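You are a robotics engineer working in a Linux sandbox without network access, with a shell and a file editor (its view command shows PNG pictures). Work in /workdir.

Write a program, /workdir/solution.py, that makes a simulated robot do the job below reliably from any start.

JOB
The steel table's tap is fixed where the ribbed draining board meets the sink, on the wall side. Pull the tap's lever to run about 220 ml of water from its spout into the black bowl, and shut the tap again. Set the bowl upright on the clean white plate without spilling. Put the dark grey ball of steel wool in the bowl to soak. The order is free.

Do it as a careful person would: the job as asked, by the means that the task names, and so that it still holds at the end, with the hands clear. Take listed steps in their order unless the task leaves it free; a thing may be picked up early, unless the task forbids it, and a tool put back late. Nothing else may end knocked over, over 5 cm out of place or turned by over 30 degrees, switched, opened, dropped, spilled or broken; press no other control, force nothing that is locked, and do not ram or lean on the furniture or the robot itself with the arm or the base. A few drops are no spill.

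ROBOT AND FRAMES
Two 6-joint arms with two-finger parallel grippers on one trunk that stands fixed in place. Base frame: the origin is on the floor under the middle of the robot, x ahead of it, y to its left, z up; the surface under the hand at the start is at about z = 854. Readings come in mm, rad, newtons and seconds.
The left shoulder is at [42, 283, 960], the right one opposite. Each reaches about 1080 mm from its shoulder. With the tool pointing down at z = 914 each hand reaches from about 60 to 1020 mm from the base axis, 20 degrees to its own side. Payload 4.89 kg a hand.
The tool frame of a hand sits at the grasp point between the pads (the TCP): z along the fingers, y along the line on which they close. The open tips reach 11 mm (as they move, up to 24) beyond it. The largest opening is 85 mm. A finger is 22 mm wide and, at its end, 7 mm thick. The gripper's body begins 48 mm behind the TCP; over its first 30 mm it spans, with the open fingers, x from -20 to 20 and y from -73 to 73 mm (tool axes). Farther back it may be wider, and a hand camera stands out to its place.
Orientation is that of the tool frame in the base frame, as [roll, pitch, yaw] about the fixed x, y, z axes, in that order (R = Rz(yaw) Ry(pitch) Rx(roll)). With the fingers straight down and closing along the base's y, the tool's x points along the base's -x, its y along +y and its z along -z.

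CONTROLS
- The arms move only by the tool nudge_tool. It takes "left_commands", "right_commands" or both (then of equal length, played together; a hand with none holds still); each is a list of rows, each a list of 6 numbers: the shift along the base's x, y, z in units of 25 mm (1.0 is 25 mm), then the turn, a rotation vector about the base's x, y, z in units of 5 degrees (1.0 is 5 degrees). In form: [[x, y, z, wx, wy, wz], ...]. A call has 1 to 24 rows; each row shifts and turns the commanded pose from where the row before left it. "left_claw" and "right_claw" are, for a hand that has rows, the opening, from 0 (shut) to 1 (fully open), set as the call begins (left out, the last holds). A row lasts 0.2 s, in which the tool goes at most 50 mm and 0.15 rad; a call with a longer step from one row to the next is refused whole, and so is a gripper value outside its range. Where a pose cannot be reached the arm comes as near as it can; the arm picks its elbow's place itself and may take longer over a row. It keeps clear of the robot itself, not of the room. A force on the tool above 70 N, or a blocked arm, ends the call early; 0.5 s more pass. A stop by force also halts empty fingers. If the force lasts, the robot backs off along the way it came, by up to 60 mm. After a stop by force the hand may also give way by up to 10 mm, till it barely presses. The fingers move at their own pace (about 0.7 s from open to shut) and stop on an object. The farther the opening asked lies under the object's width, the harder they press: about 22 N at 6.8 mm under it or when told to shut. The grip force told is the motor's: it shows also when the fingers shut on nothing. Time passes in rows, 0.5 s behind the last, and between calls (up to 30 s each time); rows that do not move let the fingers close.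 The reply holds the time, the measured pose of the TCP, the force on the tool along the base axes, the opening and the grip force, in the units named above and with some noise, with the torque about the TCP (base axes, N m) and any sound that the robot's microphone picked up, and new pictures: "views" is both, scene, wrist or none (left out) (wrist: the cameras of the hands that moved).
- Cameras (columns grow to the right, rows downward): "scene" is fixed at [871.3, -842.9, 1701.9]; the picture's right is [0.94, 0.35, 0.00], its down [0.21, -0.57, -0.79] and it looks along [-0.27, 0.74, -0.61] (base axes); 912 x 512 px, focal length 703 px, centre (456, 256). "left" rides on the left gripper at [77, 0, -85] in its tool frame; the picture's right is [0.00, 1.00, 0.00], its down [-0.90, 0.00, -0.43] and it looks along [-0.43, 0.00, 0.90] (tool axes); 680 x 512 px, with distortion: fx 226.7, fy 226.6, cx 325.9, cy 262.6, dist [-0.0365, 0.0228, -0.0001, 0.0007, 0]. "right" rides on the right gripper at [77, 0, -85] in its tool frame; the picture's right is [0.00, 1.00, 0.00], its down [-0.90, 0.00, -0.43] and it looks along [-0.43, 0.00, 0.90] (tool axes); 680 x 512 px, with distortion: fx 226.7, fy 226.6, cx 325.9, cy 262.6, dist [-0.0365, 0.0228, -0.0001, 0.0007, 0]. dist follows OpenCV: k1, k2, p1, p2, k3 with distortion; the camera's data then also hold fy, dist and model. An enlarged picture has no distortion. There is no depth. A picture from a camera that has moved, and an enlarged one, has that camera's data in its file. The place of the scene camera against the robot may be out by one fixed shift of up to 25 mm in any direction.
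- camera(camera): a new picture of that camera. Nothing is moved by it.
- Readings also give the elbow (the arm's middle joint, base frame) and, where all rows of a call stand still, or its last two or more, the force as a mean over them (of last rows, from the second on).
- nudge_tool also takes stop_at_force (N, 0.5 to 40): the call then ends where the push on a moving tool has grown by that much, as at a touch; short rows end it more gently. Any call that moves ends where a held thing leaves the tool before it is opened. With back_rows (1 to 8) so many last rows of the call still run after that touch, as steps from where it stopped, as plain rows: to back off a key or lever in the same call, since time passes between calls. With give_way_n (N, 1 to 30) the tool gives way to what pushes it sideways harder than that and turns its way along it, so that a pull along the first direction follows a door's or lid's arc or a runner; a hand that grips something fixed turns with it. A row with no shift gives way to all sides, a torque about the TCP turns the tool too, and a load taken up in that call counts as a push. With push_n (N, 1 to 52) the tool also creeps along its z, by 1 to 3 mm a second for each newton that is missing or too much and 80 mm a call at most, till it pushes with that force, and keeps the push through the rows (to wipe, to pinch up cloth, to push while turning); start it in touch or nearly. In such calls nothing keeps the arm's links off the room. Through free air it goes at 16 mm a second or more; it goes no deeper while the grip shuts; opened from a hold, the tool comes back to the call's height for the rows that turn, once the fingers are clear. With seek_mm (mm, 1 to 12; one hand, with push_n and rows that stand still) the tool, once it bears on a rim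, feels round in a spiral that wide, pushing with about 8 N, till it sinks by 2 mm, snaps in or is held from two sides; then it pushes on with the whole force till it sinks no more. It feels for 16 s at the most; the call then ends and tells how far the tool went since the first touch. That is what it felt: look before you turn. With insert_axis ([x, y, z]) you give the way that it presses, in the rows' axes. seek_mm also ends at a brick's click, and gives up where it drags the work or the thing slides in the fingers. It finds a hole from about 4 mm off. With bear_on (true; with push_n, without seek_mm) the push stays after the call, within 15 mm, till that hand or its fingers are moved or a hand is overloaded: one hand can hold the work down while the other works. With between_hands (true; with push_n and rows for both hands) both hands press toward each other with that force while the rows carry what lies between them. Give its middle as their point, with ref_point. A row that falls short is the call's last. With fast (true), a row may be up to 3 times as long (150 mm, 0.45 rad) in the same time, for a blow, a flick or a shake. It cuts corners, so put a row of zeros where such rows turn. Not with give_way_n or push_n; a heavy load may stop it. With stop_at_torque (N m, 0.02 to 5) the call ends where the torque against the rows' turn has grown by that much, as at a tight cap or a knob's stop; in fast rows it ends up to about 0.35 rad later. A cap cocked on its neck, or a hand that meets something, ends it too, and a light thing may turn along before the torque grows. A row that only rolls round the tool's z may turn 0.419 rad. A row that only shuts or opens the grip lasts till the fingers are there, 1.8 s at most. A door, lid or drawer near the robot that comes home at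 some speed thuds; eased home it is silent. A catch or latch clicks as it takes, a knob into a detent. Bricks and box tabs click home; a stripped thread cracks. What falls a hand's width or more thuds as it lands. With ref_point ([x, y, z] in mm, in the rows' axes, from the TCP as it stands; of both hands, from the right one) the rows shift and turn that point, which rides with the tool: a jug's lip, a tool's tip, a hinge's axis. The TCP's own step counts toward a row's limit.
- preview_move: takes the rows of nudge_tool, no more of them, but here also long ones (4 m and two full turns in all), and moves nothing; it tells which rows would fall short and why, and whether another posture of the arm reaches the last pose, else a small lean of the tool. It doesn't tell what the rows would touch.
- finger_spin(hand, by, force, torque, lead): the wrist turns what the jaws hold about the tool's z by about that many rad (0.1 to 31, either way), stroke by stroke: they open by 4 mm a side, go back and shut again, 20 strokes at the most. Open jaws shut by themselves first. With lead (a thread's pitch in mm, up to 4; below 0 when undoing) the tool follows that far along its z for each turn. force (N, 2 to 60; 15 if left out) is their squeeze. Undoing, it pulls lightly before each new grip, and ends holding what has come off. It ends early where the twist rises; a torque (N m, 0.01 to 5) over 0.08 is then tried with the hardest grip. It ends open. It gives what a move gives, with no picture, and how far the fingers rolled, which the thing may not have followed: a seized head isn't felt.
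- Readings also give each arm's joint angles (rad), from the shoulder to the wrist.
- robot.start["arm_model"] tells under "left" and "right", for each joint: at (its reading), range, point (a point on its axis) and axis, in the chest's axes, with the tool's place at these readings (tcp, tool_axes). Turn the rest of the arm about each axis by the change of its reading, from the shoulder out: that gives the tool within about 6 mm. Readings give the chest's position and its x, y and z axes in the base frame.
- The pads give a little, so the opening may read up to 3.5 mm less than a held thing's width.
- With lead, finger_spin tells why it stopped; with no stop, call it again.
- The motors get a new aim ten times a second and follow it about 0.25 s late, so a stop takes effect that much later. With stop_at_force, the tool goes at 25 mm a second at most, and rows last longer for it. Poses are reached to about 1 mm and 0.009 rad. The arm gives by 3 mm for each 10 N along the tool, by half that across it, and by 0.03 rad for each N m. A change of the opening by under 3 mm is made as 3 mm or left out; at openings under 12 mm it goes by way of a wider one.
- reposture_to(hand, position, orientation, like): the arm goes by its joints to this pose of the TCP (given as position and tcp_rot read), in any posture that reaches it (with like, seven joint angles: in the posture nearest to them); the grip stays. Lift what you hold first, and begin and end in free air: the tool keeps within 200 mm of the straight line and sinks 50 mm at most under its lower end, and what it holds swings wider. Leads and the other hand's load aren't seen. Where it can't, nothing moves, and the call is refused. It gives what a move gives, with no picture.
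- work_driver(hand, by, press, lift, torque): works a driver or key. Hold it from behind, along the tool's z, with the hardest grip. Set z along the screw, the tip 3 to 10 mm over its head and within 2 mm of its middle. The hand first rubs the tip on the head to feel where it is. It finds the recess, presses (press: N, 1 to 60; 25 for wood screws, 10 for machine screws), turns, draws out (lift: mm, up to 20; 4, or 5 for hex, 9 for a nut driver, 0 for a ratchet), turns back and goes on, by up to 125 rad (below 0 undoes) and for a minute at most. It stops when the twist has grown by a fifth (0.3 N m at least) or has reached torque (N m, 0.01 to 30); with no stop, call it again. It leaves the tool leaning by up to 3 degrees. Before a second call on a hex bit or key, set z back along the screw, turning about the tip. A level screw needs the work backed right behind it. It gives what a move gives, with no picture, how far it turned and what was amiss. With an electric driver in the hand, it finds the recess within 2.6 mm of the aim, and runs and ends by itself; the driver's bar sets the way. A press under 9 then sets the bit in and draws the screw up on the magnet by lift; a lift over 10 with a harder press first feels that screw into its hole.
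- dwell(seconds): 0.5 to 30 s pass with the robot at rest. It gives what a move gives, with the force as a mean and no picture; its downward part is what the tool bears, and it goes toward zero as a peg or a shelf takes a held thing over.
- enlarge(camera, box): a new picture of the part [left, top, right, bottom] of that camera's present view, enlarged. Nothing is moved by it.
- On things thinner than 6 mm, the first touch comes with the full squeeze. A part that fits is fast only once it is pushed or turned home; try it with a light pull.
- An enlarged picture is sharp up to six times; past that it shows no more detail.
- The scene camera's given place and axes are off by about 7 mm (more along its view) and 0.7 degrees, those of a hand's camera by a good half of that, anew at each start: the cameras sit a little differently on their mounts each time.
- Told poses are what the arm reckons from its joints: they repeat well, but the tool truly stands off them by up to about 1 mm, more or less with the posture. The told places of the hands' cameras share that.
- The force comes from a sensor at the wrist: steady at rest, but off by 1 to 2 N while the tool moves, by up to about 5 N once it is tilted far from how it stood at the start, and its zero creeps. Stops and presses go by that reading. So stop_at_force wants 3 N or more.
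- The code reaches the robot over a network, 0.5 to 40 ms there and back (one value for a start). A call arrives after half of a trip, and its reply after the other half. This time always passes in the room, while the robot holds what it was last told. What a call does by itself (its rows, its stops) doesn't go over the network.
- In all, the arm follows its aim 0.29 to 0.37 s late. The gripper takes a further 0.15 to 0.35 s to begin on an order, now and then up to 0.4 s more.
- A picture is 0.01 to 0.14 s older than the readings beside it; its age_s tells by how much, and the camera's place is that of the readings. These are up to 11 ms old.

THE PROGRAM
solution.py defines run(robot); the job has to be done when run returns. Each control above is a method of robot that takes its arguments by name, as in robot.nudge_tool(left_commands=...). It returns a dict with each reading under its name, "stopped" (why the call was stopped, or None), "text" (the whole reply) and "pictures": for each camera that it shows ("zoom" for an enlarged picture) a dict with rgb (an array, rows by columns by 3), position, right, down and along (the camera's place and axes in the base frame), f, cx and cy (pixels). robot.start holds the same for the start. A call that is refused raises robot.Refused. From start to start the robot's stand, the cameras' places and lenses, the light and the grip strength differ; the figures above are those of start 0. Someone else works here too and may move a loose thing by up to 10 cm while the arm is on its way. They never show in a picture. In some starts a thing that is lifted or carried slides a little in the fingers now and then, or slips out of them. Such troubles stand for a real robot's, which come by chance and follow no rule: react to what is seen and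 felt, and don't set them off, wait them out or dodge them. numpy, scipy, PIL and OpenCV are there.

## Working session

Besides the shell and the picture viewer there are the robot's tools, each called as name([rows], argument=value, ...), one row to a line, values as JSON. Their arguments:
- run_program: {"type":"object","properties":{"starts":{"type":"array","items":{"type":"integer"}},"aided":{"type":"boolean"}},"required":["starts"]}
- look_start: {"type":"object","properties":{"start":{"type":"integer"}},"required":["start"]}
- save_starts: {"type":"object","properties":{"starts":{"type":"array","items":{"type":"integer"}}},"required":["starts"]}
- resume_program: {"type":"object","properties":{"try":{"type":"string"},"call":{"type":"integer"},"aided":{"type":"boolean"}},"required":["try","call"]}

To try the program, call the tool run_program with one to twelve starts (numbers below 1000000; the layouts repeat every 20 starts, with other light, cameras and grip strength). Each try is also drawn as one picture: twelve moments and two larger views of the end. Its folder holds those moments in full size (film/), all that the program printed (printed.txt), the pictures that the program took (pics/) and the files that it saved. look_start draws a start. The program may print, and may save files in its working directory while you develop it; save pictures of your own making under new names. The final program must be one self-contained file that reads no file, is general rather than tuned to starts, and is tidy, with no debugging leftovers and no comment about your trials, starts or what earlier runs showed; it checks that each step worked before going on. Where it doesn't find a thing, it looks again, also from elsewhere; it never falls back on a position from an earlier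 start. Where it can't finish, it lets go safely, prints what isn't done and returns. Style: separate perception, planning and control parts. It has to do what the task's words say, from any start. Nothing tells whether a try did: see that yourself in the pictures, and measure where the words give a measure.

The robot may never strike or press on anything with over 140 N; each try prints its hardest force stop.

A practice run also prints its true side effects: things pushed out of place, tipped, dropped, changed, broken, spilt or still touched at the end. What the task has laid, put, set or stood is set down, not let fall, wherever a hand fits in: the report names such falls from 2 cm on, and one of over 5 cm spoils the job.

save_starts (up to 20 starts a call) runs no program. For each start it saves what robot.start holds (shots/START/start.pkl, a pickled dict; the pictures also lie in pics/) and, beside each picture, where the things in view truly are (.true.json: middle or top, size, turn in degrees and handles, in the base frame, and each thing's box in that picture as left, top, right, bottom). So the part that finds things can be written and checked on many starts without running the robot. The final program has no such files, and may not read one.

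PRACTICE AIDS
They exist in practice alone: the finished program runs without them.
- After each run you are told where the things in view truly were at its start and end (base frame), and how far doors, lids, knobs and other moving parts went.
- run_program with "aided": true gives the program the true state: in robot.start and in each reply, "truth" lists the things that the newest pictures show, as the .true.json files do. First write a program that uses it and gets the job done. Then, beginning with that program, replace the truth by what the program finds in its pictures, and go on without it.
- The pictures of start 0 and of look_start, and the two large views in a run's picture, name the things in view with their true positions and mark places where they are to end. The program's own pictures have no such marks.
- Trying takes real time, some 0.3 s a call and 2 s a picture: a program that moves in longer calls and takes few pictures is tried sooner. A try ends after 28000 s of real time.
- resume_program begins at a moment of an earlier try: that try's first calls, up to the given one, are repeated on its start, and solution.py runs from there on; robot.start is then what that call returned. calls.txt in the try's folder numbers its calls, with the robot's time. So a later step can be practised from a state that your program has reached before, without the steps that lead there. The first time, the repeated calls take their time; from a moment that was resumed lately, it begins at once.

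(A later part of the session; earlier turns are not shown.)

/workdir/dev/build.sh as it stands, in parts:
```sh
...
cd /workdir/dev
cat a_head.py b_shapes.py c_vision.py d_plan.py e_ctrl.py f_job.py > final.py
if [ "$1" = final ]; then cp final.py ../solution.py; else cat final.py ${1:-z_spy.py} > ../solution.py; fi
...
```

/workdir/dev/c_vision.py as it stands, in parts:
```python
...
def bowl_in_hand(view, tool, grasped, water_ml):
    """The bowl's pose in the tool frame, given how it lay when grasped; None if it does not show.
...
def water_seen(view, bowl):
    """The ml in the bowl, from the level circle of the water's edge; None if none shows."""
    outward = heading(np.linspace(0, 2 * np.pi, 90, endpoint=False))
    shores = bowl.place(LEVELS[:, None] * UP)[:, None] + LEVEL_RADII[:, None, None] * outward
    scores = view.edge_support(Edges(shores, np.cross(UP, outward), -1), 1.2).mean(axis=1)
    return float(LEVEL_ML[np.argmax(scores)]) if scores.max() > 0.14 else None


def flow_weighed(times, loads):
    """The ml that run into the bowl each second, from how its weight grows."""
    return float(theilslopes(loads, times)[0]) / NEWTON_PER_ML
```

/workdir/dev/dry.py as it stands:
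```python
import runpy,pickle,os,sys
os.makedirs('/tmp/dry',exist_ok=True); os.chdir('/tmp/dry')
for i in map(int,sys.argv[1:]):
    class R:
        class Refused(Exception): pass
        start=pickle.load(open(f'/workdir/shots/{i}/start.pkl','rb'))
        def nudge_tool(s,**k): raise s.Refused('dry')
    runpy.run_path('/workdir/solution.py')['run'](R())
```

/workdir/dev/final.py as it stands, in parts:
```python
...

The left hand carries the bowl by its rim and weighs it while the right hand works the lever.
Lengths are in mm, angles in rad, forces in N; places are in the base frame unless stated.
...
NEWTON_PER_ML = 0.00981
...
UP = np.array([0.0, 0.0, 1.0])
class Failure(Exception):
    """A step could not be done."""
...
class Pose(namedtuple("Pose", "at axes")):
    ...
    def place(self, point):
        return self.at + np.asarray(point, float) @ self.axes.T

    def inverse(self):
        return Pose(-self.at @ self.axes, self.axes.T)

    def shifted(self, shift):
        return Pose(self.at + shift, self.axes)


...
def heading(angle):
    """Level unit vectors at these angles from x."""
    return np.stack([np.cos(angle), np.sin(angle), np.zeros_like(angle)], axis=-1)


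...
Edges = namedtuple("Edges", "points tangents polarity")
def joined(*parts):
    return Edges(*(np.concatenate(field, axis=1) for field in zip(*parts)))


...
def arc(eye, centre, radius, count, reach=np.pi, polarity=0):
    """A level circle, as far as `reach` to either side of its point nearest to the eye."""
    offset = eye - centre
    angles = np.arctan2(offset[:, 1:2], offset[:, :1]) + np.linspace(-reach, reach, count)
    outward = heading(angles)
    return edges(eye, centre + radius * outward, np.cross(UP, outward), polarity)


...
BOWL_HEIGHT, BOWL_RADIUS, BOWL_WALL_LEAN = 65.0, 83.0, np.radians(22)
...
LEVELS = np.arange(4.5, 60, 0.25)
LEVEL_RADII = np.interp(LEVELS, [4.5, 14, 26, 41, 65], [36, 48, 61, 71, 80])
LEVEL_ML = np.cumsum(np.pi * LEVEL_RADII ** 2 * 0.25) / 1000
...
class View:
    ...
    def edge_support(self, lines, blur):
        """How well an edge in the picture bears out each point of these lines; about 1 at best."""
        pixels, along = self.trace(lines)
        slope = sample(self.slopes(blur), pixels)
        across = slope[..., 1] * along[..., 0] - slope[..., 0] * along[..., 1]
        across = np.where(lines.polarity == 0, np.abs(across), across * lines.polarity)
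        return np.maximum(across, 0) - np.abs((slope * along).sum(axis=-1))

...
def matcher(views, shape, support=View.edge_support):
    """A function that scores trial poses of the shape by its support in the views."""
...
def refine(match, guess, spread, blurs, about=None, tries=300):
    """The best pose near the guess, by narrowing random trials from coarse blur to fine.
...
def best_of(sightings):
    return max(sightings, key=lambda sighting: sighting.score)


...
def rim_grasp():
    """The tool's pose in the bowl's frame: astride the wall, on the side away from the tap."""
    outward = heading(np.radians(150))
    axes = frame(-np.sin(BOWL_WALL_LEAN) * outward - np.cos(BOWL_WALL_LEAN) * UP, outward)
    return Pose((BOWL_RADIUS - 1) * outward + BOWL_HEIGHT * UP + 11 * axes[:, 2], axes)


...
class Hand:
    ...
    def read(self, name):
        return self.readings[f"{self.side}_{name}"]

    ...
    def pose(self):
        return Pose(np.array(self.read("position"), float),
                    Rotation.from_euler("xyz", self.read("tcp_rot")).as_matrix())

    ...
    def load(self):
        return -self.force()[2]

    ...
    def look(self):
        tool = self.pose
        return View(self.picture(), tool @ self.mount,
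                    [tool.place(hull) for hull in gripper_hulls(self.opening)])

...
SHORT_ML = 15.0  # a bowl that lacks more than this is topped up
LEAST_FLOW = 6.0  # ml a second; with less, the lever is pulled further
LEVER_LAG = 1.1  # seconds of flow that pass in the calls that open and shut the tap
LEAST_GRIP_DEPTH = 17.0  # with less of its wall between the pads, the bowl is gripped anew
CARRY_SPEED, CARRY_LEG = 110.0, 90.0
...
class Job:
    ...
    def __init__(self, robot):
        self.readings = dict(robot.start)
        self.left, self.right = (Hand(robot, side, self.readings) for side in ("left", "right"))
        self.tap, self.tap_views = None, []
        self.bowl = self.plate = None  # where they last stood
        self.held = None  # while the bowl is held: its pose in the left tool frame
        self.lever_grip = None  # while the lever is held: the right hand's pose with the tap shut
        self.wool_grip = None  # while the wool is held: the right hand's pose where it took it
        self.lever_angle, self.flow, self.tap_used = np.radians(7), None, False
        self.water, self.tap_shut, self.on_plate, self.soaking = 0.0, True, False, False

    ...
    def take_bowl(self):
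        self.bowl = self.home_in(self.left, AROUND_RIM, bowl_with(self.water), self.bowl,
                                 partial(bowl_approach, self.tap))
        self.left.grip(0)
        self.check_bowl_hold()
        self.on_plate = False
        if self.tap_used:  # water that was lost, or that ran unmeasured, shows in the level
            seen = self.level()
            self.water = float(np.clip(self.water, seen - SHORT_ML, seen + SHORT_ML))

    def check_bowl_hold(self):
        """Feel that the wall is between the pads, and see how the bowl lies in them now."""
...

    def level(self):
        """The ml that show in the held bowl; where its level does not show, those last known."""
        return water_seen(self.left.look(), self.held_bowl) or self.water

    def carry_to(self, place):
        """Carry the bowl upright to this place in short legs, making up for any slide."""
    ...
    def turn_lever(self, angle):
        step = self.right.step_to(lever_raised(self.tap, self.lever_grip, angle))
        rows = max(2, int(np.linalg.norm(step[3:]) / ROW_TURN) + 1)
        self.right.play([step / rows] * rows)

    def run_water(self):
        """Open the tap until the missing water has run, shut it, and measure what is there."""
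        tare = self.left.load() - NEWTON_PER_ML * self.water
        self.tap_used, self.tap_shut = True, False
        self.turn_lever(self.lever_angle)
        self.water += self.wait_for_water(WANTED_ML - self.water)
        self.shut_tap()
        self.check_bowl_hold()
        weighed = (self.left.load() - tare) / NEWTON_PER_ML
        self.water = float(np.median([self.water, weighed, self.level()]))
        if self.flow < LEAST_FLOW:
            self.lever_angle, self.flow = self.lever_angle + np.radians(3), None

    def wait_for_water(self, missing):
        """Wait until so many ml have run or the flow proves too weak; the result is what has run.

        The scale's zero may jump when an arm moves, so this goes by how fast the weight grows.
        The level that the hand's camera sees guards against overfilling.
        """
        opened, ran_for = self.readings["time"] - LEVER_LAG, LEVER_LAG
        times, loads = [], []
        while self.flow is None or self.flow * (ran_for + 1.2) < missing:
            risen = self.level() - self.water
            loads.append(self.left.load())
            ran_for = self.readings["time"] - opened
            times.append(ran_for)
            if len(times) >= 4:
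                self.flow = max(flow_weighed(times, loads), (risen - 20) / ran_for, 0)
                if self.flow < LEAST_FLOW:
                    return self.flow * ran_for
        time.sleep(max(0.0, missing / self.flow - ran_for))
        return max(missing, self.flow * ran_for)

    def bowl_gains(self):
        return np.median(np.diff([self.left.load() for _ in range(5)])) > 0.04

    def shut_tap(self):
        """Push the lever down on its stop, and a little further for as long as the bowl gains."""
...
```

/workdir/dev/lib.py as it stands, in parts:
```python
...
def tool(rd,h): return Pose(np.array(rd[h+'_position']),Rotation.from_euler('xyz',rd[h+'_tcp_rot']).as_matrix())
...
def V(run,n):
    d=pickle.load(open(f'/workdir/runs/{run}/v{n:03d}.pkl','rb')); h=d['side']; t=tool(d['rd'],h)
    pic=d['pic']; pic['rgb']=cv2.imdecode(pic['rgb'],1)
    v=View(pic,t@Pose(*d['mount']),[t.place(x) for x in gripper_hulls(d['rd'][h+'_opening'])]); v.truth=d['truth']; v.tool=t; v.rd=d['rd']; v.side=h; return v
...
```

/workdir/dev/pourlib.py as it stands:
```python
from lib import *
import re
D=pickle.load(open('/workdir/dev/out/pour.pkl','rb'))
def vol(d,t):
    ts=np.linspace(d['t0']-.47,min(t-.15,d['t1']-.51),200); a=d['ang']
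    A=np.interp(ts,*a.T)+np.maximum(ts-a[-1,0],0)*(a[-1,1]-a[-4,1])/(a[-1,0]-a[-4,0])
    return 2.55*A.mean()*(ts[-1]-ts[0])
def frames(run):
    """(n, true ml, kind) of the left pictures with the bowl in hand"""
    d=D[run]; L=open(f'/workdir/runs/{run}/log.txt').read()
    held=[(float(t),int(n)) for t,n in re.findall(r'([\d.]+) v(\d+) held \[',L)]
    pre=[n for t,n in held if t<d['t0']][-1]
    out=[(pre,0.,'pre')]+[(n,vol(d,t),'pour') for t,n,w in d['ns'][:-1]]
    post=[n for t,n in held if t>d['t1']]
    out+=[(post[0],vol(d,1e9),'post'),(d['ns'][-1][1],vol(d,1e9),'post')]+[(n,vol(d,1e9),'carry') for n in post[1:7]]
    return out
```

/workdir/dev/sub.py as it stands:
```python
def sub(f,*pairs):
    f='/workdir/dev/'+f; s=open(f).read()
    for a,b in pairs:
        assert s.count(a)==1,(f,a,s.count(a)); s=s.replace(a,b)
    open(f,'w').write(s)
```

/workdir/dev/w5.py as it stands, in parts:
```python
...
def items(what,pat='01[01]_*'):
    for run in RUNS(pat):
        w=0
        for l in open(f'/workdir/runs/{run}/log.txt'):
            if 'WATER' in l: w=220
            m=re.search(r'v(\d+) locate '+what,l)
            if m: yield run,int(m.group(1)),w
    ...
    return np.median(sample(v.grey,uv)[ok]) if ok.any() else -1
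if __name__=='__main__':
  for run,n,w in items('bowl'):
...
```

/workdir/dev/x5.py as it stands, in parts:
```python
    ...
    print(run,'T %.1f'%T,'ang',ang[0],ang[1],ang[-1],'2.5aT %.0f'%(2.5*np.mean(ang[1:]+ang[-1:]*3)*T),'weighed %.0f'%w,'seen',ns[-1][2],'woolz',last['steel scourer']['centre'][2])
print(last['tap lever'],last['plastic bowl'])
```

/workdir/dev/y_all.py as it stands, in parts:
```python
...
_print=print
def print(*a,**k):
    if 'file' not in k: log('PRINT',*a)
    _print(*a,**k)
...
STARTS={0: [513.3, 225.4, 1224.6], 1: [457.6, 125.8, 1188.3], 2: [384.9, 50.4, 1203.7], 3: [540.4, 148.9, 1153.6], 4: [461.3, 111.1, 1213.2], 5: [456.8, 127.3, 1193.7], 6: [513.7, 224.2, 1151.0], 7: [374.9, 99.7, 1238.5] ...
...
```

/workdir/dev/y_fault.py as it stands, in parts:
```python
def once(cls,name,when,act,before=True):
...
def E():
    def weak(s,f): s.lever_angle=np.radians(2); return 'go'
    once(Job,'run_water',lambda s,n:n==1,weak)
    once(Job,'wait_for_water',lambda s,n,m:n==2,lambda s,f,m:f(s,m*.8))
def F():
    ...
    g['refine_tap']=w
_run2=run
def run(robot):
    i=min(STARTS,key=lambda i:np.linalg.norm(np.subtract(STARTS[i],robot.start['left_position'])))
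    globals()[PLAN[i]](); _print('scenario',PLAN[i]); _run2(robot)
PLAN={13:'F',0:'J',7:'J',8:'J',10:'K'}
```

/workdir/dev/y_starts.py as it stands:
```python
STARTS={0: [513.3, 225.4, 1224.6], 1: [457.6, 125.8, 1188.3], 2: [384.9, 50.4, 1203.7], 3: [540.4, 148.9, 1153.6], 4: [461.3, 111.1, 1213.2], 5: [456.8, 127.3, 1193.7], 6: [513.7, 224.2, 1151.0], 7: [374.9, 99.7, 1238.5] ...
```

View /workdir/dev/out/x7.png

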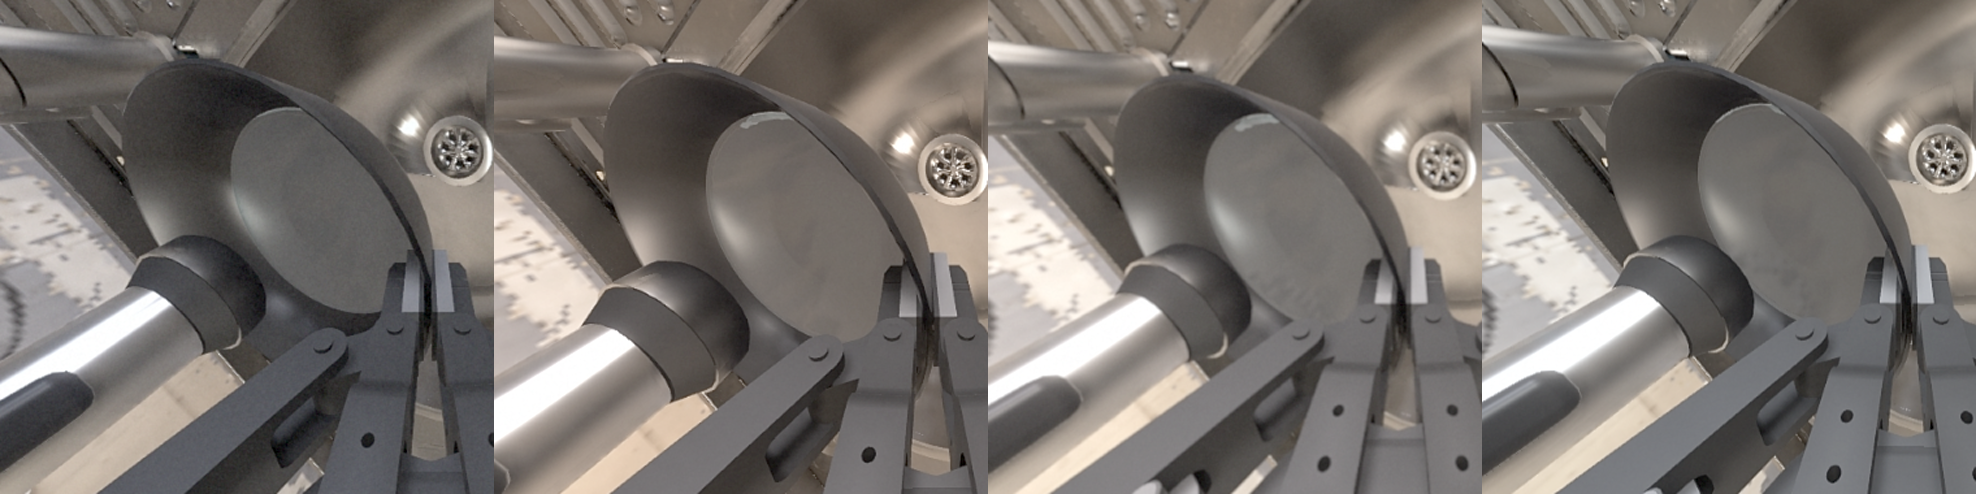

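```bash
cd /workdir/dev && nproc && cat > x8.py <<'E'
from pourlib import *
from multiprocessing import Pool
cv2.setNumThreads(1)
def far(eye,centre,radius,count,reach,polarity): return arc(2*centre-eye,centre,radius,count,reach,polarity)
def mk(reach,n,pol):
    def shape(eye,water_ml):
        level, radius = (np.interp(water_ml, LEVEL_ML, table) for table in (LEVELS, LEVEL_RADII))
        P=[arc(eye, BOWL_HEIGHT * UP, BOWL_RADIUS - 1.0, 72),arc(eye, BOWL_HEIGHT * UP, BOWL_RADIUS - 3.6, 28, reach=1.5, polarity=1)]
        if n: P.append(far(eye,level*UP,radius,n,reach,pol))
        return joined(*P)
    return shape
def fit(v,shape,ml):
    match = matcher([v], partial(shape, water_ml=ml)); g=rim_grasp().inverse()
    return best_of(refine(match, v.tool @ g.shifted([0, 0, s]),[2, 0.4, 6, 0.004, 0.015, 0.003], (2.2, 1.6, 1.2), about=v.tool, tries=160) for s in (0, 10, 20, 30))
def seen(v,b,reach=1.6):
    off=b.at-v.camera.at; outward=heading(np.arctan2(off[1],off[0])+np.linspace(-reach,reach,60))
    shores = b.place(LEVELS[:, None] * UP)[:, None] + LEVEL_RADII[:, None, None] * outward
    sc = v.edge_support(Edges(shores, np.cross(UP, outward), -1), 1.2).mean(axis=1)
    return LEVEL_ML[sc.argmax()],sc.max()
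VAR={'old':(bowl_shape,0),'old+40':(bowl_shape,40),'far':(mk(1.7,32,-1),0),'far+40':(mk(1.7,32,-1),40),'far-40':(mk(1.7,32,-1),-40),'rim':(mk(0,0,0),0)}
def job(run):
    fr=frames(run); out={}
    v0=V(run,fr[0][0]); pre={k:v0.tool.inverse()@fit(v0,s,0).pose for k,s in (('pre_old',bowl_shape),('pre_far',VAR['far'][0]))}
    for n,ml,kind in fr:
        if kind not in('post','carry') : continue
        v=V(run,n); c=np.array(v.truth['plastic bowl']['centre'])
        if kind=='post':
            for k,h in pre.items(): b=v.tool@h; m,s=seen(v,b); out.setdefault(k,[]).append((m-ml,s,0,*(b.place(UP*32.5)-c)))
        for k,(shape,dm) in VAR.items():
            f=fit(v,shape,ml+dm); m,s=seen(v,f.pose); out.setdefault(k,[]).append((m-ml,s,f.score,*(f.pose.place(UP*32.5)-c)))
    return out
if __name__=='__main__':
    R=Pool(8).map(job,list(D))
    np.set_printoptions(precision=2,suppress=True,linewidth=170)
    for k in R[0]:
        A=np.array([x for r in R for x in r[k]]); print(k.ljust(8),'mean',A.mean(0),'sd',A.std(0),'ml range %.0f %.0f'%(A[:,0].min(),A[:,0].max()),'min sc',A[:,1:3].min(0))
E
time python3 x8.py
```

```text
2
pre_old  mean [ 9.02  0.44  0.    0.7  -0.55  1.11] sd [4.15 0.05 0.   0.55 0.91 1.17] ml range 1 18 min sc [0.3 0. ]
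pre_far  mean [ 9.93  0.45  0.    0.52 -0.41  1.12] sd [10.5   0.05  0.    0.78  0.95  1.8 ] ml range -5 62 min sc [0.3 0. ]
old      mean [11.38  0.43  0.22  1.3  -0.42  0.52] sd [10.19  0.05  0.03  0.85  1.18  1.75] ml range -58 44 min sc [0.24 0.15]
old+40   mean [15.94  0.43  0.22  1.06 -0.27  0.19] sd [11.71  0.05  0.03  0.91  1.05  1.77] ml range -58 50 min sc [0.25 0.14]
far      mean [ 8.62  0.44  0.24  1.29 -0.23  0.87] sd [10.08  0.05  0.03  0.92  1.15  1.81] ml range -58 44 min sc [0.24 0.16]
far+40   mean [23.23  0.44  0.22  1.32 -0.43 -0.81] sd [12.56  0.05  0.03  1.18  1.01  1.97] ml range -55 55 min sc [0.27 0.16]
far-40   mean [-11.19   0.42   0.19   0.12   0.03   3.62] sd [24.52  0.06  0.02  1.89  1.71  3.71] ml range -55 44 min sc [0.25 0.14]
rim      mean [12.29  0.43  0.23  1.01 -0.18  0.59] sd [11.49  0.05  0.04  0.75  1.13  1.82] ml range -58 48 min sc [0.25 0.14]
real	5m6.224s
user	9m59.617s
sys	0m2.010s
```

```bash
cd /workdir/dev && cat > x9.py <<'E'
from x8 import *
def fit2(v,shape,ml,blurs=(2.2,1.6,1.2),tries=160,spread=[2, 0.4, 6, 0.004, 0.015, 0.003]):
    match = matcher([v], partial(shape, water_ml=ml)); g=rim_grasp().inverse()
    return best_of(refine(match, v.tool @ g.shifted([0, 0, s]),spread, blurs, about=v.tool, tries=tries) for s in (0, 10, 20, 30))
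def job(run):
    fr=frames(run); post=[f for f in fr if f[2]=='post'][0]; vp=V(run,post[0]); out=[]
    L=open(f'/workdir/runs/{run}/log.txt').read()
    held=[int(n) for t,n in re.findall(r'([\d.]+) v(\d+) held \[',L) if float(t)<D[run]['t0']]
    rel=lambda v: v.tool.inverse().place(v.truth['plastic bowl']['centre'])
    for n in held[-3:]+[fr[1][0]]:
        v=V(run,n)
        if np.linalg.norm(rel(v)-rel(V(run,held[-1])))>2.5: out.append([np.nan]*4); continue
        h=v.tool.inverse()@fit2(v,bowl_shape,0).pose
        out.append([seen(vp,vp.tool@h,r)[0]-post[1] for r in (1.0,1.6,2.2)]+[(h.place(UP*32.5)-rel(v))[2]])
    return np.array(out)
if __name__=='__main__':
    R=np.array(Pool(2).map(job,list(D)))
    np.set_printoptions(precision=1,suppress=True,linewidth=170)
    for run,r in zip(D,R): print(run[:3]+run[9:].rjust(3),r[:,1].round(),r[:,3])
    print(np.nanmean(R,(0,1)),np.nanstd(R,(0,1)),np.nanstd(R[:,:,1],0),np.nanstd(np.nanmedian(R[:,:,1],1)))
E
time python3 x9.py
```

```text
010  8 [14.  4.  7.  4.] [2.2 0.1 1.3 1.4]
011  1 [16.  9.  9. -3.] [ 0.4 -1.3 -0.9 -2.3]
011 11 [ 10.  13.  13. 120.] [-1.1 -1.1 -0.9 12.7]
011 12 [15. 12. 15.  8.] [ 0.3 -0.7 -0.7 -1.5]
011  4 [11. 11. 18. 18.] [-0.6  0.4  0.2  1.1]
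011  5 [15. 18. 18. 15.] [ 0.1  0.  -0.3 -1. ]
011  7 [ 6.  6.  3. -3.] [-0.3  0.6 -0.6 -1.7]
011  9 [ 9. 13.  6. 16.] [ 0.3  0.2 -1.1 -0.5]
012 10 [ nan   7.   7. -14.] [ nan -1.3 -0.5 -4.9]
012 12 [11. 11. 14. 11.] [ 1.1  0.2 -0.   0. ]
012 13 [15. 12. 12.  9.] [-0.4 -0.3 -0.5 -0.5]
012 14 [11.  8. 11.  8.] [-0.6 -1.  -0.7  0.6]
012 15 [nan  6.  3.  6.] [ nan -1.5 -3.  -0.8]
012 16 [9. 9. 9. 9.] [-1.3 -0.9 -1.  -0.5]
012 17 [6. 6. 6. 6.] [ 0.1 -0.8 -0.7  0.3]
012 18 [ 5. 11. 15.  5.] [-0.5  0.1  0.5 -1.1]
012 19 [10. 10.  6. -6.] [-0.5 -0.7 -1.  -2.3]
012  2 [15. 12. 12. 15.] [0.6 0.2 1.  1.3]
012  3 [ 4.  1.  1. -2.] [ 2.6  0.7  0.8 -0.1]
012  6 [ 7. 10. 10. 10.] [-0.5  1.7  0.9  0.9]
014  0 [ 7. 11.  7. 14.] [-2.1 -1.9 -2.1 -2. ]
014  1 [11. 11.  5. -2.] [-0.3 -1.3 -1.7 -3.8]
014 14 [10.  7.  7.  4.] [-0.1 -1.1 -1.6 -0.4]
014 18 [nan nan 10.  4.] [nan nan 0.8 0.1]
014  2 [10. 16. 10. 10.] [1.1 2.2 0.5 0. ]
014  3 [4. 7. 4. 4.] [2.5 1.7 0.6 0.9]
015  0 [12. 15. 12.  2.] [ 0.5 -0.3  0.  -2.7]
015 10 [-2.  5.  5. -8.] [-3.  -1.9 -1.8 -4. ]
015  7 [ 9. 15. 12.  9.] [0.4 1.5 0.8 0.2]
015  8 [ 4. 10.  7. 13.] [0.1 0.5 0.6 2.1]
017 25 [7. 7. 7. 4.] [ 0.   0.1 -1.2 -2.5]
017 29 [14. 10. 10.  0.] [1.8 1.  1.6 2.3]
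[10.   9.3  9.1 -0.2] [12.2 11.4 11.8  1.8] [ 4.1  3.7  4.2 21.3] 3.44697696692989
real	0m24.430s
user	0m45.922s
sys	0m0.317s
```

```bash
cd /workdir/dev && python3 - <<'E'
from sub import sub
sub('c_vision.py',
('''    """The ml in the bowl, from the level circle of the water's edge; None if none shows."""
    outward = heading(np.linspace(0, 2 * np.pi, 90, endpoint=False))
''','''    """The ml in the bowl, from the water's edge on the far wall; None if none shows."""
    sight = bowl.at - view.camera.at
    outward = heading(np.arctan2(sight[1], sight[0]) + np.linspace(-1.6, 1.6, 60))
'''),
('scores.max() > 0.14','scores.max() > 0.2'),
('''def flow_weighed(times, loads):
    """The ml that run into the bowl each second, from how its weight grows."""
    return float(theilslopes(loads, times)[0]) / NEWTON_PER_ML
''','''def filling(times, amounts):
    """The ml at the last of these times and the ml gained each second, despite a stray reading."""
    times, amounts = np.array(times[-7:]), np.array(amounts[-7:])
    flow = float(theilslopes(amounts, times)[0])
    return float(np.median(amounts + flow * (times[-1] - times))), flow
'''))
E
cat > x10.py <<'E'
from x8 import *
def job(run):
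    d=D[run]; fr=frames(run); v0=V(run,fr[0][0]); h=bowl_in_hand(v0,v0.tool,rim_grasp().inverse(),0)
    T=[d['t0']-.35];A=[0.];S=[]
    for t,n,w in d['ns'][1:-1]:
        v=V(run,n); m,s=seen(v,v.tool@h); S.append(s); T.append(t); A.append(water_seen(v,v.tool@h))
    a,f=filling(T,A); pred=a+f*(d['t1']-1.0-T[-1]+.65)
    v=V(run,d['ns'][-1][1]); m,s=seen(v,v.tool@h)
    L=open(f'/workdir/runs/{run}/log.txt').read()
    E=[]
    for n in [int(n) for t,n in re.findall(r'([\d.]+) v(\d+) held \[',L) if float(t)<d['t0']][-8::2]:
        e=V(run,n); mm,ss=seen(e,e.tool@h); E.append(ss if mm>15 else 0)
    return pred-vol(d,1e9),m-vol(d,1e9),min(S),s,max(E),f-2.55*d['ang'][-1,1]
if __name__=='__main__':
    R=np.array(Pool(2).map(job,list(D)))
    np.set_printoptions(precision=2,suppress=True,linewidth=170)
    print(R.mean(0),R.std(0),R.min(0),R.max(0),sep='\n')
E
python3 x10.py; echo slides while the left hand is at the tap:; python3 - <<'E'
import pickle,re
D=pickle.load(open('/workdir/dev/out/pour.pkl','rb'));n=m=0
for run,d in D.items():
    L=open(f'/workdir/runs/{run}/log.txt').read()
    held=[float(t) for t in re.findall(r'([\d.]+) v\d+ held',L)]
    a=max(t for t in held if t<d['t0']); b=[t for t in held if t>d['t1']][1]-2.5
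    for t,l in re.findall(r'([\d.]+) (EVENT plastic bowl.*)',L):
        m+=1
        if a+.2<float(t)<b: print(run,t,l[:120]); n+=1
print(n,'of',m)
E
```

```text
slides while the left hand is at the tap:
0 of 18multiprocessing.pool.RemoteTraceback: 
"""
Traceback (most recent call last):
  File "/workdir/dev/x10.py", line 7, in job
    a,f=filling(T,A); pred=a+f*(d['t1']-1.0-T[-1]+.65)
        ~~~~~~~^^^^^
  File "<string>", line 241, in filling
TypeError: unsupported operand type(s) for +: 'NoneType' and 'float'
"""

The above exception was the direct cause of the following exception:

Traceback (most recent call last):
  File "/workdir/dev/x10.py", line 15, in <module>
    R=np.array(Pool(2).map(job,list(D)))
               ~~~~~~~~~~~^^^^^^^^^^^^^
TypeError: unsupported operand type(s) for +: 'NoneType' and 'float'
```

```bash
cd /workdir/dev && sed -i 's/A.append(water_seen(v,v.tool@h))/A.append(m)/' x10.py && sed -i 's/    print(R.mean(0)/    print(np.sort(R[:,2])[:10],np.sort(R[:,4])[-8:]); print(R.mean(0)/' x10.py && python3 x10.py
```

```text
[0.12 0.13 0.14 0.15 0.17 0.17 0.18 0.18 0.19 0.22] [0.1  0.1  0.1  0.1  0.11 0.11 0.11 0.12]
[ 2.24  8.92  0.23  0.44  0.09 -0.18]
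[6.14 4.12 0.06 0.05 0.01 0.79]
[-15.72   1.36   0.12   0.3    0.08  -3.04]
[14.92 18.29  0.34  0.53  0.12  1.15]
```

```bash
cd /workdir/dev && cat > x11.py <<'E'
from x8 import *
def seen2(v,b,reach,pol,blur):
    off=b.at-v.camera.at; outward=heading(np.arctan2(off[1],off[0])+np.linspace(-reach,reach,60))
    shores = b.place(LEVELS[:, None] * UP)[:, None] + LEVEL_RADII[:, None, None] * outward
    sc = v.edge_support(Edges(shores, np.cross(UP, outward), pol), blur).mean(axis=1)
    return LEVEL_ML[sc.argmax()],sc.max()
VS=[(1.2,-1,1.2),(1.6,-1,1.2),(2.2,-1,1.2),(1.6,0,1.2),(1.6,-1,1.8),(2.2,-1,1.8),(1.6,-1,2.5)]
def job(run):
    d=D[run]; fr=frames(run); v0=V(run,fr[0][0]); h=bowl_in_hand(v0,v0.tool,rim_grasp().inverse(),0)
    out=[]
    for t,n,w in d['ns'][1:]:
        v=V(run,n); out.append([(t,vol(d,t),*seen2(v,v.tool@h,*k)) for k in VS])
    return np.array(out),[seen2(v0,v0.tool@h,*k) for k in VS]
if __name__=='__main__':
    R=Pool(2).map(job,list(D)); pickle.dump(R,open('out/x11.pkl','wb'))
    np.set_printoptions(precision=2,suppress=True,linewidth=170)
    for i,k in enumerate(VS):
        A=np.vstack([r[0][:-1,i] for r in R]); e=A[:,2]-A[:,1]
        P=[]
        for (run,d),(r,_) in zip(D.items(),R):
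            T=[d['t0']-.35]+list(r[:-1,i,0]); a,f=filling(T,[0]+list(r[:-1,i,2])); P.append(a+f*(d['t1']-1.0-T[-1]+.65)-vol(d,1e9))
        print(k,'err %.1f sd %.1f range %.0f %.0f'%(e.mean(),e.std(),e.min(),e.max()),'score',np.percentile(A[:,3],[0,2,10,50]),'empty %.2f'%max(r[1][i][1]*(r[1][i][0]>15) for r in R),'pred %.1f sd %.1f %.0f %.0f'%(np.mean(P),np.std(P),min(P),max(P)))
    A=np.vstack([r[0][:,4] for r in R]); e=A[:,2]-A[:,1]
    for lo in range(0,240,20):
        m=(A[:,1]>=lo)&(A[:,1]<lo+20); print(lo,m.sum(),'%.1f %.1f  sc %.2f'%(e[m].mean(),e[m].std(),A[m,3].mean()))
E
python3 x11.py 2>&1 | grep -v -i warn
```

```text
  m=(A[:,1]>=lo)&(A[:,1]<lo+20); print(lo,m.sum(),'%.1f %.1f  sc %.2f'%(e[m].mean(),e[m].std(),A[m,3].mean()))
  ret = ret.dtype.type(ret / rcount)
  ret = _var(a, axis=axis, dtype=dtype, out=out, ddof=ddof,
  arrmean = um.true_divide(arrmean, div, out=arrmean,
  ret = ret.dtype.type(ret / rcount)
(1.2, -1, 1.2) err 4.2 sd 4.5 range -9 20 score [0.13 0.16 0.21 0.3 ] empty 0.16 pred 6.1 sd 6.9 -10 20
(1.6, -1, 1.2) err 3.1 sd 4.0 range -13 16 score [0.12 0.16 0.22 0.32] empty 0.13 pred 2.2 sd 6.1 -16 15
(2.2, -1, 1.2) err 2.3 sd 4.6 range -18 16 score [0.13 0.16 0.22 0.32] empty 0.11 pred 1.7 sd 6.9 -14 19
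(1.6, 0, 1.2) err 3.3 sd 3.9 range -9 16 score [0.19 0.23 0.28 0.37] empty 0.00 pred 1.4 sd 6.2 -17 11
(1.6, -1, 1.8) err 3.0 sd 3.6 range -5 15 score [0.17 0.19 0.25 0.34] empty 0.15 pred 2.8 sd 5.4 -7 15
(2.2, -1, 1.8) err 2.7 sd 4.3 range -16 15 score [0.17 0.2  0.25 0.34] empty 0.11 pred 2.3 sd 6.4 -9 18
(1.6, -1, 2.5) err 2.7 sd 3.6 range -5 15 score [0.2  0.22 0.26 0.35] empty 0.15 pred 3.1 sd 5.9 -6 18
0 0 nan nan  sc nan
20 45 4.4 2.5  sc 0.49
40 42 2.6 2.6  sc 0.44
60 34 2.1 3.6  sc 0.37
80 34 3.3 3.3  sc 0.32
100 32 3.2 3.6  sc 0.28
120 34 1.8 3.5  sc 0.27
140 34 2.6 4.0  sc 0.29
160 32 3.4 4.6  sc 0.33
180 15 4.9 4.7  sc 0.38
200 17 6.9 3.5  sc 0.44
220 14 8.2 3.6  sc 0.46
```

```bash
cd /workdir/dev && cat > x12.py <<'E'
from pourlib import *
R=pickle.load(open('out/x11.pkl','rb'))
for win in (5,7,9,20):
  for k in (3,4,7):
    P=[]
    for (run,d),(r,_) in zip(D.items(),R):
        T=np.array([d['t0']-.35]+list(r[:-1,4,0])); A=np.array([0]+list(r[:-1,4,2]))
        f=theilslopes(A[-win:],T[-win:])[0]; a=np.median((A+f*(T[-1]-T))[-k:])
        P.append(a+f*(d['t1']-1.0-T[-1]+.65)-vol(d,1e9))
    print(win,k,'pred %.1f sd %.1f %.0f %.0f'%(np.mean(P),np.std(P),min(P),max(P)))
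E
python3 x12.py
```

```text
5 3 pred 3.2 sd 7.6 -14 17
5 4 pred 3.3 sd 7.5 -12 17
5 7 pred 3.3 sd 8.1 -14 19
7 3 pred 2.8 sd 5.7 -9 15
7 4 pred 2.8 sd 5.5 -8 14
7 7 pred 2.8 sd 5.4 -7 15
9 3 pred 2.1 sd 5.3 -7 14
9 4 pred 2.0 sd 5.2 -8 13
9 7 pred 1.6 sd 5.2 -7 14
20 3 pred 1.9 sd 5.1 -7 13
20 4 pred 1.8 sd 4.8 -7 12
20 7 pred 1.3 sd 4.7 -7 12
```

```bash
cd /workdir/dev && python3 - <<'E'
from sub import sub
s=open('c_vision.py').read()
s=s[:s.index('def filling(')]+'''def flow_shown(times, amounts):
    """The ml a second that these readings of the amount show, a stray one notwithstanding."""
    return float(theilslopes(amounts, times)[0])


def amount_at(now, times, amounts, flow):
    """The ml that these readings of the amount lead up to at this flow."""
    return float(np.median(np.array(amounts) + flow * (now - np.array(times))))
'''
open('c_vision.py','w').write(s)
sub('c_vision.py',('np.cross(UP, outward), -1), 1.2)','np.cross(UP, outward), -1), 1.8)'),('scores.max() > 0.2','scores.max() > 0.16'))
s=open('f_job.py').read()
a=s.index('    def run_water(self):'); b=s.index('    def bowl_gains(self):')
s=s[:a]+'''    def run_water(self):
        """Open the tap until the missing water has run, shut it, and measure what is there."""
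        tare = self.left.load() - NEWTON_PER_ML * self.water
        self.tap_shut = False
        self.turn_lever(self.lever_angle)
        self.wait_for_water(tare)
        self.shut_tap()
        self.water = self.gauge(tare)
        self.check_bowl_hold()
        if self.flow < LEAST_FLOW:
            self.lever_angle, self.flow = self.lever_angle + np.radians(3), None

    def gauge(self, tare):
        """The ml in the held bowl by its level, or by its weight if no level near that shows.

        The level is the finer measure, as the force sensor's zero shifts when the arm gives.
        """
        weighed = (self.left.load() - tare) / NEWTON_PER_ML
        seen = water_seen(self.left.look(), self.held_bowl)
        return seen if seen is not None and abs(seen - weighed) < 60 else weighed

    def wait_for_water(self, tare):
        """Follow the filling until it is time to shut the tap or the flow proves too weak."""
        times, amounts = [self.readings["time"] - OPENING_LEAD], [self.water]
        while self.flow is None or self.flow >= LEAST_FLOW:
            if self.flow is not None:
                self.water = amount_at(self.readings["time"], times, amounts, self.flow)
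                wait = (WANTED_ML - self.water) / self.flow - SHUTTING_LAG
                if wait < GAUGE_SECONDS:
                    time.sleep(max(wait, 0.0))
                    return
            amounts.append(self.gauge(tare))
            times.append(self.readings["time"])
            if len(times) >= 5:
                self.flow = flow_shown(times, amounts)

'''+s[b:]
open('f_job.py','w').write(s)
sub('f_job.py',
('''LEVER_LAG = 1.1  # seconds of flow that pass in the calls that open and shut the tap
''','''OPENING_LEAD, SHUTTING_LAG = 0.35, 0.75  # seconds of flow in the calls that open and shut the tap
GAUGE_SECONDS = 1.2  # the time that one reading of the amount takes
'''),
('self.lever_angle, self.flow, self.tap_used = np.radians(7), None, False','self.lever_angle, self.flow = np.radians(7), None'),
('''        if self.tap_used:  # water that was lost, or that ran unmeasured, shows in the level
            seen = self.level()
            self.water = float(np.clip(self.water, seen - SHORT_ML, seen + SHORT_ML))
''','''        seen = water_seen(self.left.look(), self.held_bowl) if self.water else None
        if seen is not None:  # water that has been lost shows in the level
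            self.water = min(self.water, seen + SHORT_ML)
'''),
('''    def level(self):
        """The ml that show in the held bowl; where its level does not show, those last known."""
        return water_seen(self.left.look(), self.held_bowl) or self.water

''',''))
sub('a_head.py',('The left hand carries the bowl by its rim and weighs it while the right hand works the lever.','The left hand carries the bowl by its rim and gauges the water while the right works the lever.'))
s=open('y_fault.py').read()
import re
s=s.replace("""    once(Job,'wait_for_water',lambda s,n,m:n==2,lambda s,f,m:f(s,m*.8))""","""    def short(s,f,m):
        global WANTED_ML
        WANTED_ML=180; f(s,m); WANTED_ML=220
    once(Job,'wait_for_water',lambda s,n,m:n==2,short)""")
s=s.replace("_run2=run","""def Lb():
    global water_seen
    water_seen=lambda *a: None
def M():
    def bad(s,f,m): raise Failure('injected')
    once(Job,'gauge',lambda s,n,m:n==7,bad)
_run2=run""")
s=re.sub(r"PLAN=\{.*\}","PLAN={13:'F',6:'E',10:'M',7:'Lb'}",s)
open('y_fault.py','w').write(s)
E
cat z_spy.py y_starts.py y_fault.py > y_all.py; ./build.sh y_all.py; python3 dry.py 6 13; awk 'length>100' final.py
```

```text
1035 final.py
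scenario E
Mishap: a move of the left hand was refused: dry.
Not done: running the water into the bowl; setting the bowl on the plate; putting the steel wool in the bowl.
scenario F
Mishap: a move of the left hand was refused: dry.
Not done: running the water into the bowl; setting the bowl on the plate; putting the steel wool in the bowl.
```

run_program(starts=[13,6,10,7], aided=true)

```text
start 13: the program ran to its end; ended at 386 s after 280 calls; force stops 0; side effects: none; picture: runs/019_start13/film.png
truly, at the start (base frame, mm): plastic bowl middle [660.0, -50.0, 887.0], turned -90.0 degrees; side plate middle [790.0, -190.0, 864.0], turned -90.0 degrees; steel scourer middle [570.0, -240.0, 871.0], turned -90.0 degrees; paint flake middle [579.0, -162.0, 856.0], turned -69.0 degrees; plastic scraper middle [664.0, -372.0, 864.0], turned -74.0 degrees; spray button middle [734.0, 187.0, 1018.0], slid to -0.0 (shut 0.0, open 3.0); paint flake middle [642.0, -166.0, 861.0], turned -16.0 degrees; paint flake middle [581.0, -68.0, 853.0], turned -94.0 degrees; spray spout middle [821.0, 119.0, 1171.0], turned to -0.0 degrees (shut 0.0, open 75.0); small ladle middle [713.0, -405.0, 883.0], turned -72.0 degrees
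truly, at the end (base frame, mm): plastic bowl middle [789.0, -191.0, 893.0], turned -87.0 degrees; side plate middle [790.0, -190.0, 864.0], turned -90.0 degrees; steel scourer middle [784.0, -193.0, 905.0], turned -90.0 degrees; small ladle middle [713.0, -405.0, 883.0], turned -72.0 degrees; plastic scraper middle [664.0, -372.0, 864.0], turned -74.0 degrees; spray button middle [734.0, 187.0, 1018.0], slid to -0.0 (shut 0.0, open 3.0); large ladle middle [774.0, -427.0, 891.0], turned -72.0 degrees; spray head middle [980.0, -385.0, 1013.0], turned -90.0 degrees; spray bottle middle [980.0, -374.0, 983.0], turned -90.0 degrees; spray spout middle [821.0, 119.0, 1171.0], turned to -0.0 degrees (shut 0.0, open 75.0); paint flake middle [642.0, -166.0, 861.0], turned -16.0 degrees; paint flake middle [579.0, -162.0, 856.0], turned -69.0 degrees; paint flake middle [581.0, -68.0, 853.0], turned -94.0 degrees; tap lever middle [855.0, 36.0, 949.0], turned to -0.0 degrees (shut 0.0, open 24.0)
truly, parts that move: spray button slides from 0 (shut) to 3 (open) mm: -0 at the start, -0 to -0 on the way, -0 at the end; spray spout turns from 0 (shut) to 75 (open) degrees: -0 at the start, -0 to -0 on the way, -0 at the end; tap lever turns from 0 (shut) to 24 (open) degrees: -0 at the start, -0 to 6.2 on the way, -0 at the end
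scenario F
Mishap: injected.
water 280 flow 15.9
Mishap: injected 2.
Done.

start 6: the program ran to its end; ended at 261 s after 219 calls; force stops 0; side effects: none; picture: runs/019_start6/film.png
truly, at the start (base frame, mm): plastic bowl middle [610.0, 0.0, 887.0], turned -90.0 degrees; side plate middle [740.0, -140.0, 864.0], turned -90.0 degrees; steel scourer middle [520.0, -190.0, 871.0], turned -90.0 degrees; spray button middle [684.0, 237.0, 1018.0], slid to -0.0 (shut 0.0, open 3.0); spray spout middle [771.0, 169.0, 1171.0], turned to -0.0 degrees (shut 0.0, open 75.0); paint flake middle [529.0, -112.0, 856.0], turned -69.0 degrees; paint flake middle [592.0, -116.0, 861.0], turned -16.0 degrees; paint flake middle [425.0, 195.0, 851.0], turned -30.0 degrees; paint flake middle [531.0, -18.0, 853.0], turned -94.0 degrees; plastic scraper middle [614.0, -321.0, 864.0], turned -74.0 degrees; small ladle middle [663.0, -355.0, 883.0], turned -72.0 degrees; tap lever middle [805.0, 86.0, 949.0], turned to -0.0 degrees (shut 0.0, open 24.0); large ladle middle [724.0, -377.0, 891.0], turned -72.0 degrees; spray head middle [930.0, -335.0, 1013.0], turned -90.0 degrees; spray trigger middle [930.0, -355.0, 1121.0], turned to -0.0 degrees (shut 0.0, open 20.0)
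truly, at the end (base frame, mm): plastic bowl middle [738.0, -142.0, 893.0], turned -90.0 degrees; side plate middle [740.0, -140.0, 864.0], turned -90.0 degrees; steel scourer middle [736.0, -143.0, 900.0], turned -90.0 degrees; small ladle middle [663.0, -355.0, 883.0], turned -72.0 degrees; plastic scraper middle [614.0, -321.0, 864.0], turned -74.0 degrees; spray button middle [684.0, 237.0, 1018.0], slid to -0.0 (shut 0.0, open 3.0); large ladle middle [724.0, -377.0, 891.0], turned -72.0 degrees; spray head middle [930.0, -335.0, 1013.0], turned -90.0 degrees; spray trigger middle [930.0, -355.0, 1121.0], turned to -0.0 degrees (shut 0.0, open 20.0); spray bottle middle [930.0, -324.0, 983.0], turned -90.0 degrees; spray spout middle [771.0, 169.0, 1171.0], turned to -0.0 degrees (shut 0.0, open 75.0); paint flake middle [592.0, -116.0, 861.0], turned -16.0 degrees; paint flake middle [529.0, -112.0, 856.0], turned -69.0 degrees; paint flake middle [531.0, -18.0, 853.0], turned -94.0 degrees; tap lever middle [805.0, 86.0, 949.0], turned to -0.0 degrees (shut 0.0, open 24.0)
truly, parts that move: spray button slides from 0 (shut) to 3 (open) mm: -0 at the start, -0 to -0 on the way, -0 at the end; spray spout turns from 0 (shut) to 75 (open) degrees: -0 at the start, -0 to -0 on the way, -0 at the end; tap lever turns from 0 (shut) to 24 (open) degrees: -0 at the start, -0 to 3.4 on the way, -0 at the end; spray trigger turns from 0 (shut) to 20 (open) degrees: -0 at the start, -0 to -0 on the way, -0 at the end
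scenario E
water 16 flow None
water 185 flow 7.4
water 223 flow 7.4
Done.

start 10: the program ran to its end; ended at 317 s after 249 calls; force stops 0; side effects: none; picture: runs/019_start10/film.png
truly, at the start (base frame, mm): plastic bowl middle [560.0, -150.0, 887.0], turned -90.0 degrees; side plate middle [690.0, -290.0, 864.0], turned -90.0 degrees; steel scourer middle [470.0, -340.0, 871.0], turned -90.0 degrees; spray button middle [634.0, 87.0, 1018.0], slid to -0.0 (shut 0.0, open 3.0); spray spout middle [721.0, 19.0, 1171.0], turned to -0.0 degrees (shut 0.0, open 75.0); plastic scraper middle [564.0, -471.0, 864.0], turned -74.0 degrees; small ladle middle [613.0, -505.0, 883.0], turned -72.0 degrees; spray head middle [880.0, -485.0, 1013.0], turned -90.0 degrees; tap lever middle [755.0, -64.0, 949.0], turned to -0.0 degrees (shut 0.0, open 24.0); spray trigger middle [880.0, -505.0, 1121.0], turned to -0.0 degrees (shut 0.0, open 20.0); paint flake middle [375.0, 45.0, 851.0], turned -30.0 degrees; large ladle middle [674.0, -527.0, 891.0], turned -72.0 degrees; paint flake middle [542.0, -266.0, 861.0], turned -16.0 degrees; paint flake middle [479.0, -262.0, 856.0], turned -69.0 degrees; spray bottle middle [880.0, -474.0, 983.0], turned -90.0 degrees; paint flake middle [481.0, -168.0, 853.0], turned -94.0 degrees
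truly, at the end (base frame, mm): plastic bowl middle [688.0, -292.0, 893.0], turned -87.0 degrees; side plate middle [690.0, -290.0, 864.0], turned -90.0 degrees; steel scourer middle [686.0, -293.0, 900.0], turned -91.0 degrees; small ladle middle [613.0, -505.0, 883.0], turned -72.0 degrees; plastic scraper middle [564.0, -471.0, 864.0], turned -74.0 degrees; spray button middle [634.0, 87.0, 1018.0], slid to -0.0 (shut 0.0, open 3.0); large ladle middle [674.0, -527.0, 891.0], turned -72.0 degrees; spray head middle [880.0, -485.0, 1013.0], turned -90.0 degrees; spray trigger middle [880.0, -505.0, 1121.0], turned to -0.0 degrees (shut 0.0, open 20.0); spray bottle middle [880.0, -474.0, 983.0], turned -90.0 degrees; spray spout middle [721.0, 19.0, 1171.0], turned to -0.0 degrees (shut 0.0, open 75.0); paint flake middle [542.0, -266.0, 861.0], turned -16.0 degrees; paint flake middle [479.0, -262.0, 856.0], turned -69.0 degrees; paint flake middle [481.0, -168.0, 853.0], turned -94.0 degrees; tap lever middle [755.0, -64.0, 949.0], turned to 0.0 degrees (shut 0.0, open 24.0)
truly, parts that move: spray button slides from 0 (shut) to 3 (open) mm: -0 at the start, -0 to -0 on the way, -0 at the end; spray spout turns from 0 (shut) to 75 (open) degrees: -0 at the start, -0 to -0 on the way, -0 at the end; tap lever turns from 0 (shut) to 24 (open) degrees: -0 at the start, -0 to 7 on the way, 0 at the end; spray trigger turns from 0 (shut) to 20 (open) degrees: -0 at the start, -0 to -0 on the way, -0 at the end
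scenario M
Mishap: injected.
water 220 flow 18.8
Done.

start 7: the program ran to its end; ended at 218 s after 172 calls; force stops 0; side effects: none; picture: runs/019_start7/film.png
truly, at the start (base frame, mm): plastic bowl middle [660.0, -100.0, 887.0], turned -90.0 degrees; side plate middle [790.0, -240.0, 864.0], turned -90.0 degrees; steel scourer middle [570.0, -290.0, 871.0], turned -90.0 degrees; paint flake middle [579.0, -212.0, 856.0], turned -69.0 degrees; paint flake middle [642.0, -216.0, 861.0], turned -16.0 degrees; plastic scraper middle [664.0, -422.0, 864.0], turned -74.0 degrees; spray button middle [734.0, 137.0, 1018.0], slid to -0.0 (shut 0.0, open 3.0)
truly, at the end (base frame, mm): plastic bowl middle [788.0, -241.0, 893.0], turned -86.0 degrees; side plate middle [790.0, -240.0, 864.0], turned -90.0 degrees; steel scourer middle [786.0, -242.0, 901.0], turned -96.0 degrees; small ladle middle [713.0, -455.0, 883.0], turned -72.0 degrees; plastic scraper middle [664.0, -422.0, 864.0], turned -74.0 degrees; spray button middle [734.0, 137.0, 1018.0], slid to -0.0 (shut 0.0, open 3.0); large ladle middle [774.0, -477.0, 891.0], turned -72.0 degrees; spray head middle [980.0, -435.0, 1013.0], turned -90.0 degrees; spray bottle middle [980.0, -424.0, 983.0], turned -90.0 degrees; spray spout middle [821.0, 69.0, 1171.0], turned to -0.0 degrees (shut 0.0, open 75.0); paint flake middle [642.0, -216.0, 861.0], turned -16.0 degrees; paint flake middle [579.0, -212.0, 856.0], turned -69.0 degrees; paint flake middle [581.0, -118.0, 853.0], turned -94.0 degrees; tap lever middle [855.0, -14.0, 949.0], turned to 0.0 degrees (shut 0.0, open 24.0)
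truly, parts that move: spray button slides from 0 (shut) to 3 (open) mm: -0 at the start, -0 to -0 on the way, -0 at the end; spray spout turns from 0 (shut) to 75 (open) degrees: -0 at the start, -0 to -0 on the way, -0 at the end; tap lever turns from 0 (shut) to 24 (open) degrees: -0 at the start, -0 to 6.5 on the way, 0 at the end; spray trigger turns from 0 (shut) to 20 (open) degrees: -0 at the start, -0 to -0 on the way, -0 at the end
scenario Lb
water 235 flow 16.4
Done.
```

```bash
cd /workdir/dev && python3 - <<'E'
from sub import sub
import re
sub('f_job.py',
('self.lever_angle, self.flow = np.radians(7), None','self.lever_angle, self.flow, self.tap_used = np.radians(7), None, False'),
('''        seen = water_seen(self.left.look(), self.held_bowl) if self.water else None
        if seen is not None:  # water that has been lost shows in the level
            self.water = min(self.water, seen + SHORT_ML)
''','''        seen = water_seen(self.left.look(), self.held_bowl) if self.tap_used else None
        if seen is not None:  # water that was lost, or that ran unmeasured, shows in the level
            self.water = float(np.clip(self.water, seen - SHORT_ML, seen + SHORT_ML))
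'''),
("""        self.tap_shut = False
        self.turn_lever(self.lever_angle)
""","""        self.tap_used, self.tap_shut = True, False
        self.turn_lever(self.lever_angle)
"""))
s=open('y_fault.py').read()
s=re.sub(r"PLAN=\{.*\}","PLAN={13:'F'}",s)
s=s.replace("""    globals()[PLAN[i]](); _print('scenario',PLAN[i]); _run2(robot)""","""    if np.linalg.norm(np.subtract(STARTS[i],robot.start['left_position']))<1 and i in PLAN: globals()[PLAN[i]](); _print('scenario',PLAN[i])
    _run2(robot)""")
open('y_fault.py','w').write(s)
E
cat z_spy.py y_starts.py y_fault.py > y_all.py; ./build.sh y_all.py; python3 dry.py 6 13; awk 'length>100' final.py
```

```text
1035 final.py
Mishap: a move of the left hand was refused: dry.
Not done: running the water into the bowl; setting the bowl on the plate; putting the steel wool in the bowl.
scenario F
Mishap: a move of the left hand was refused: dry.
Not done: running the water into the bowl; setting the bowl on the plate; putting the steel wool in the bowl.
```

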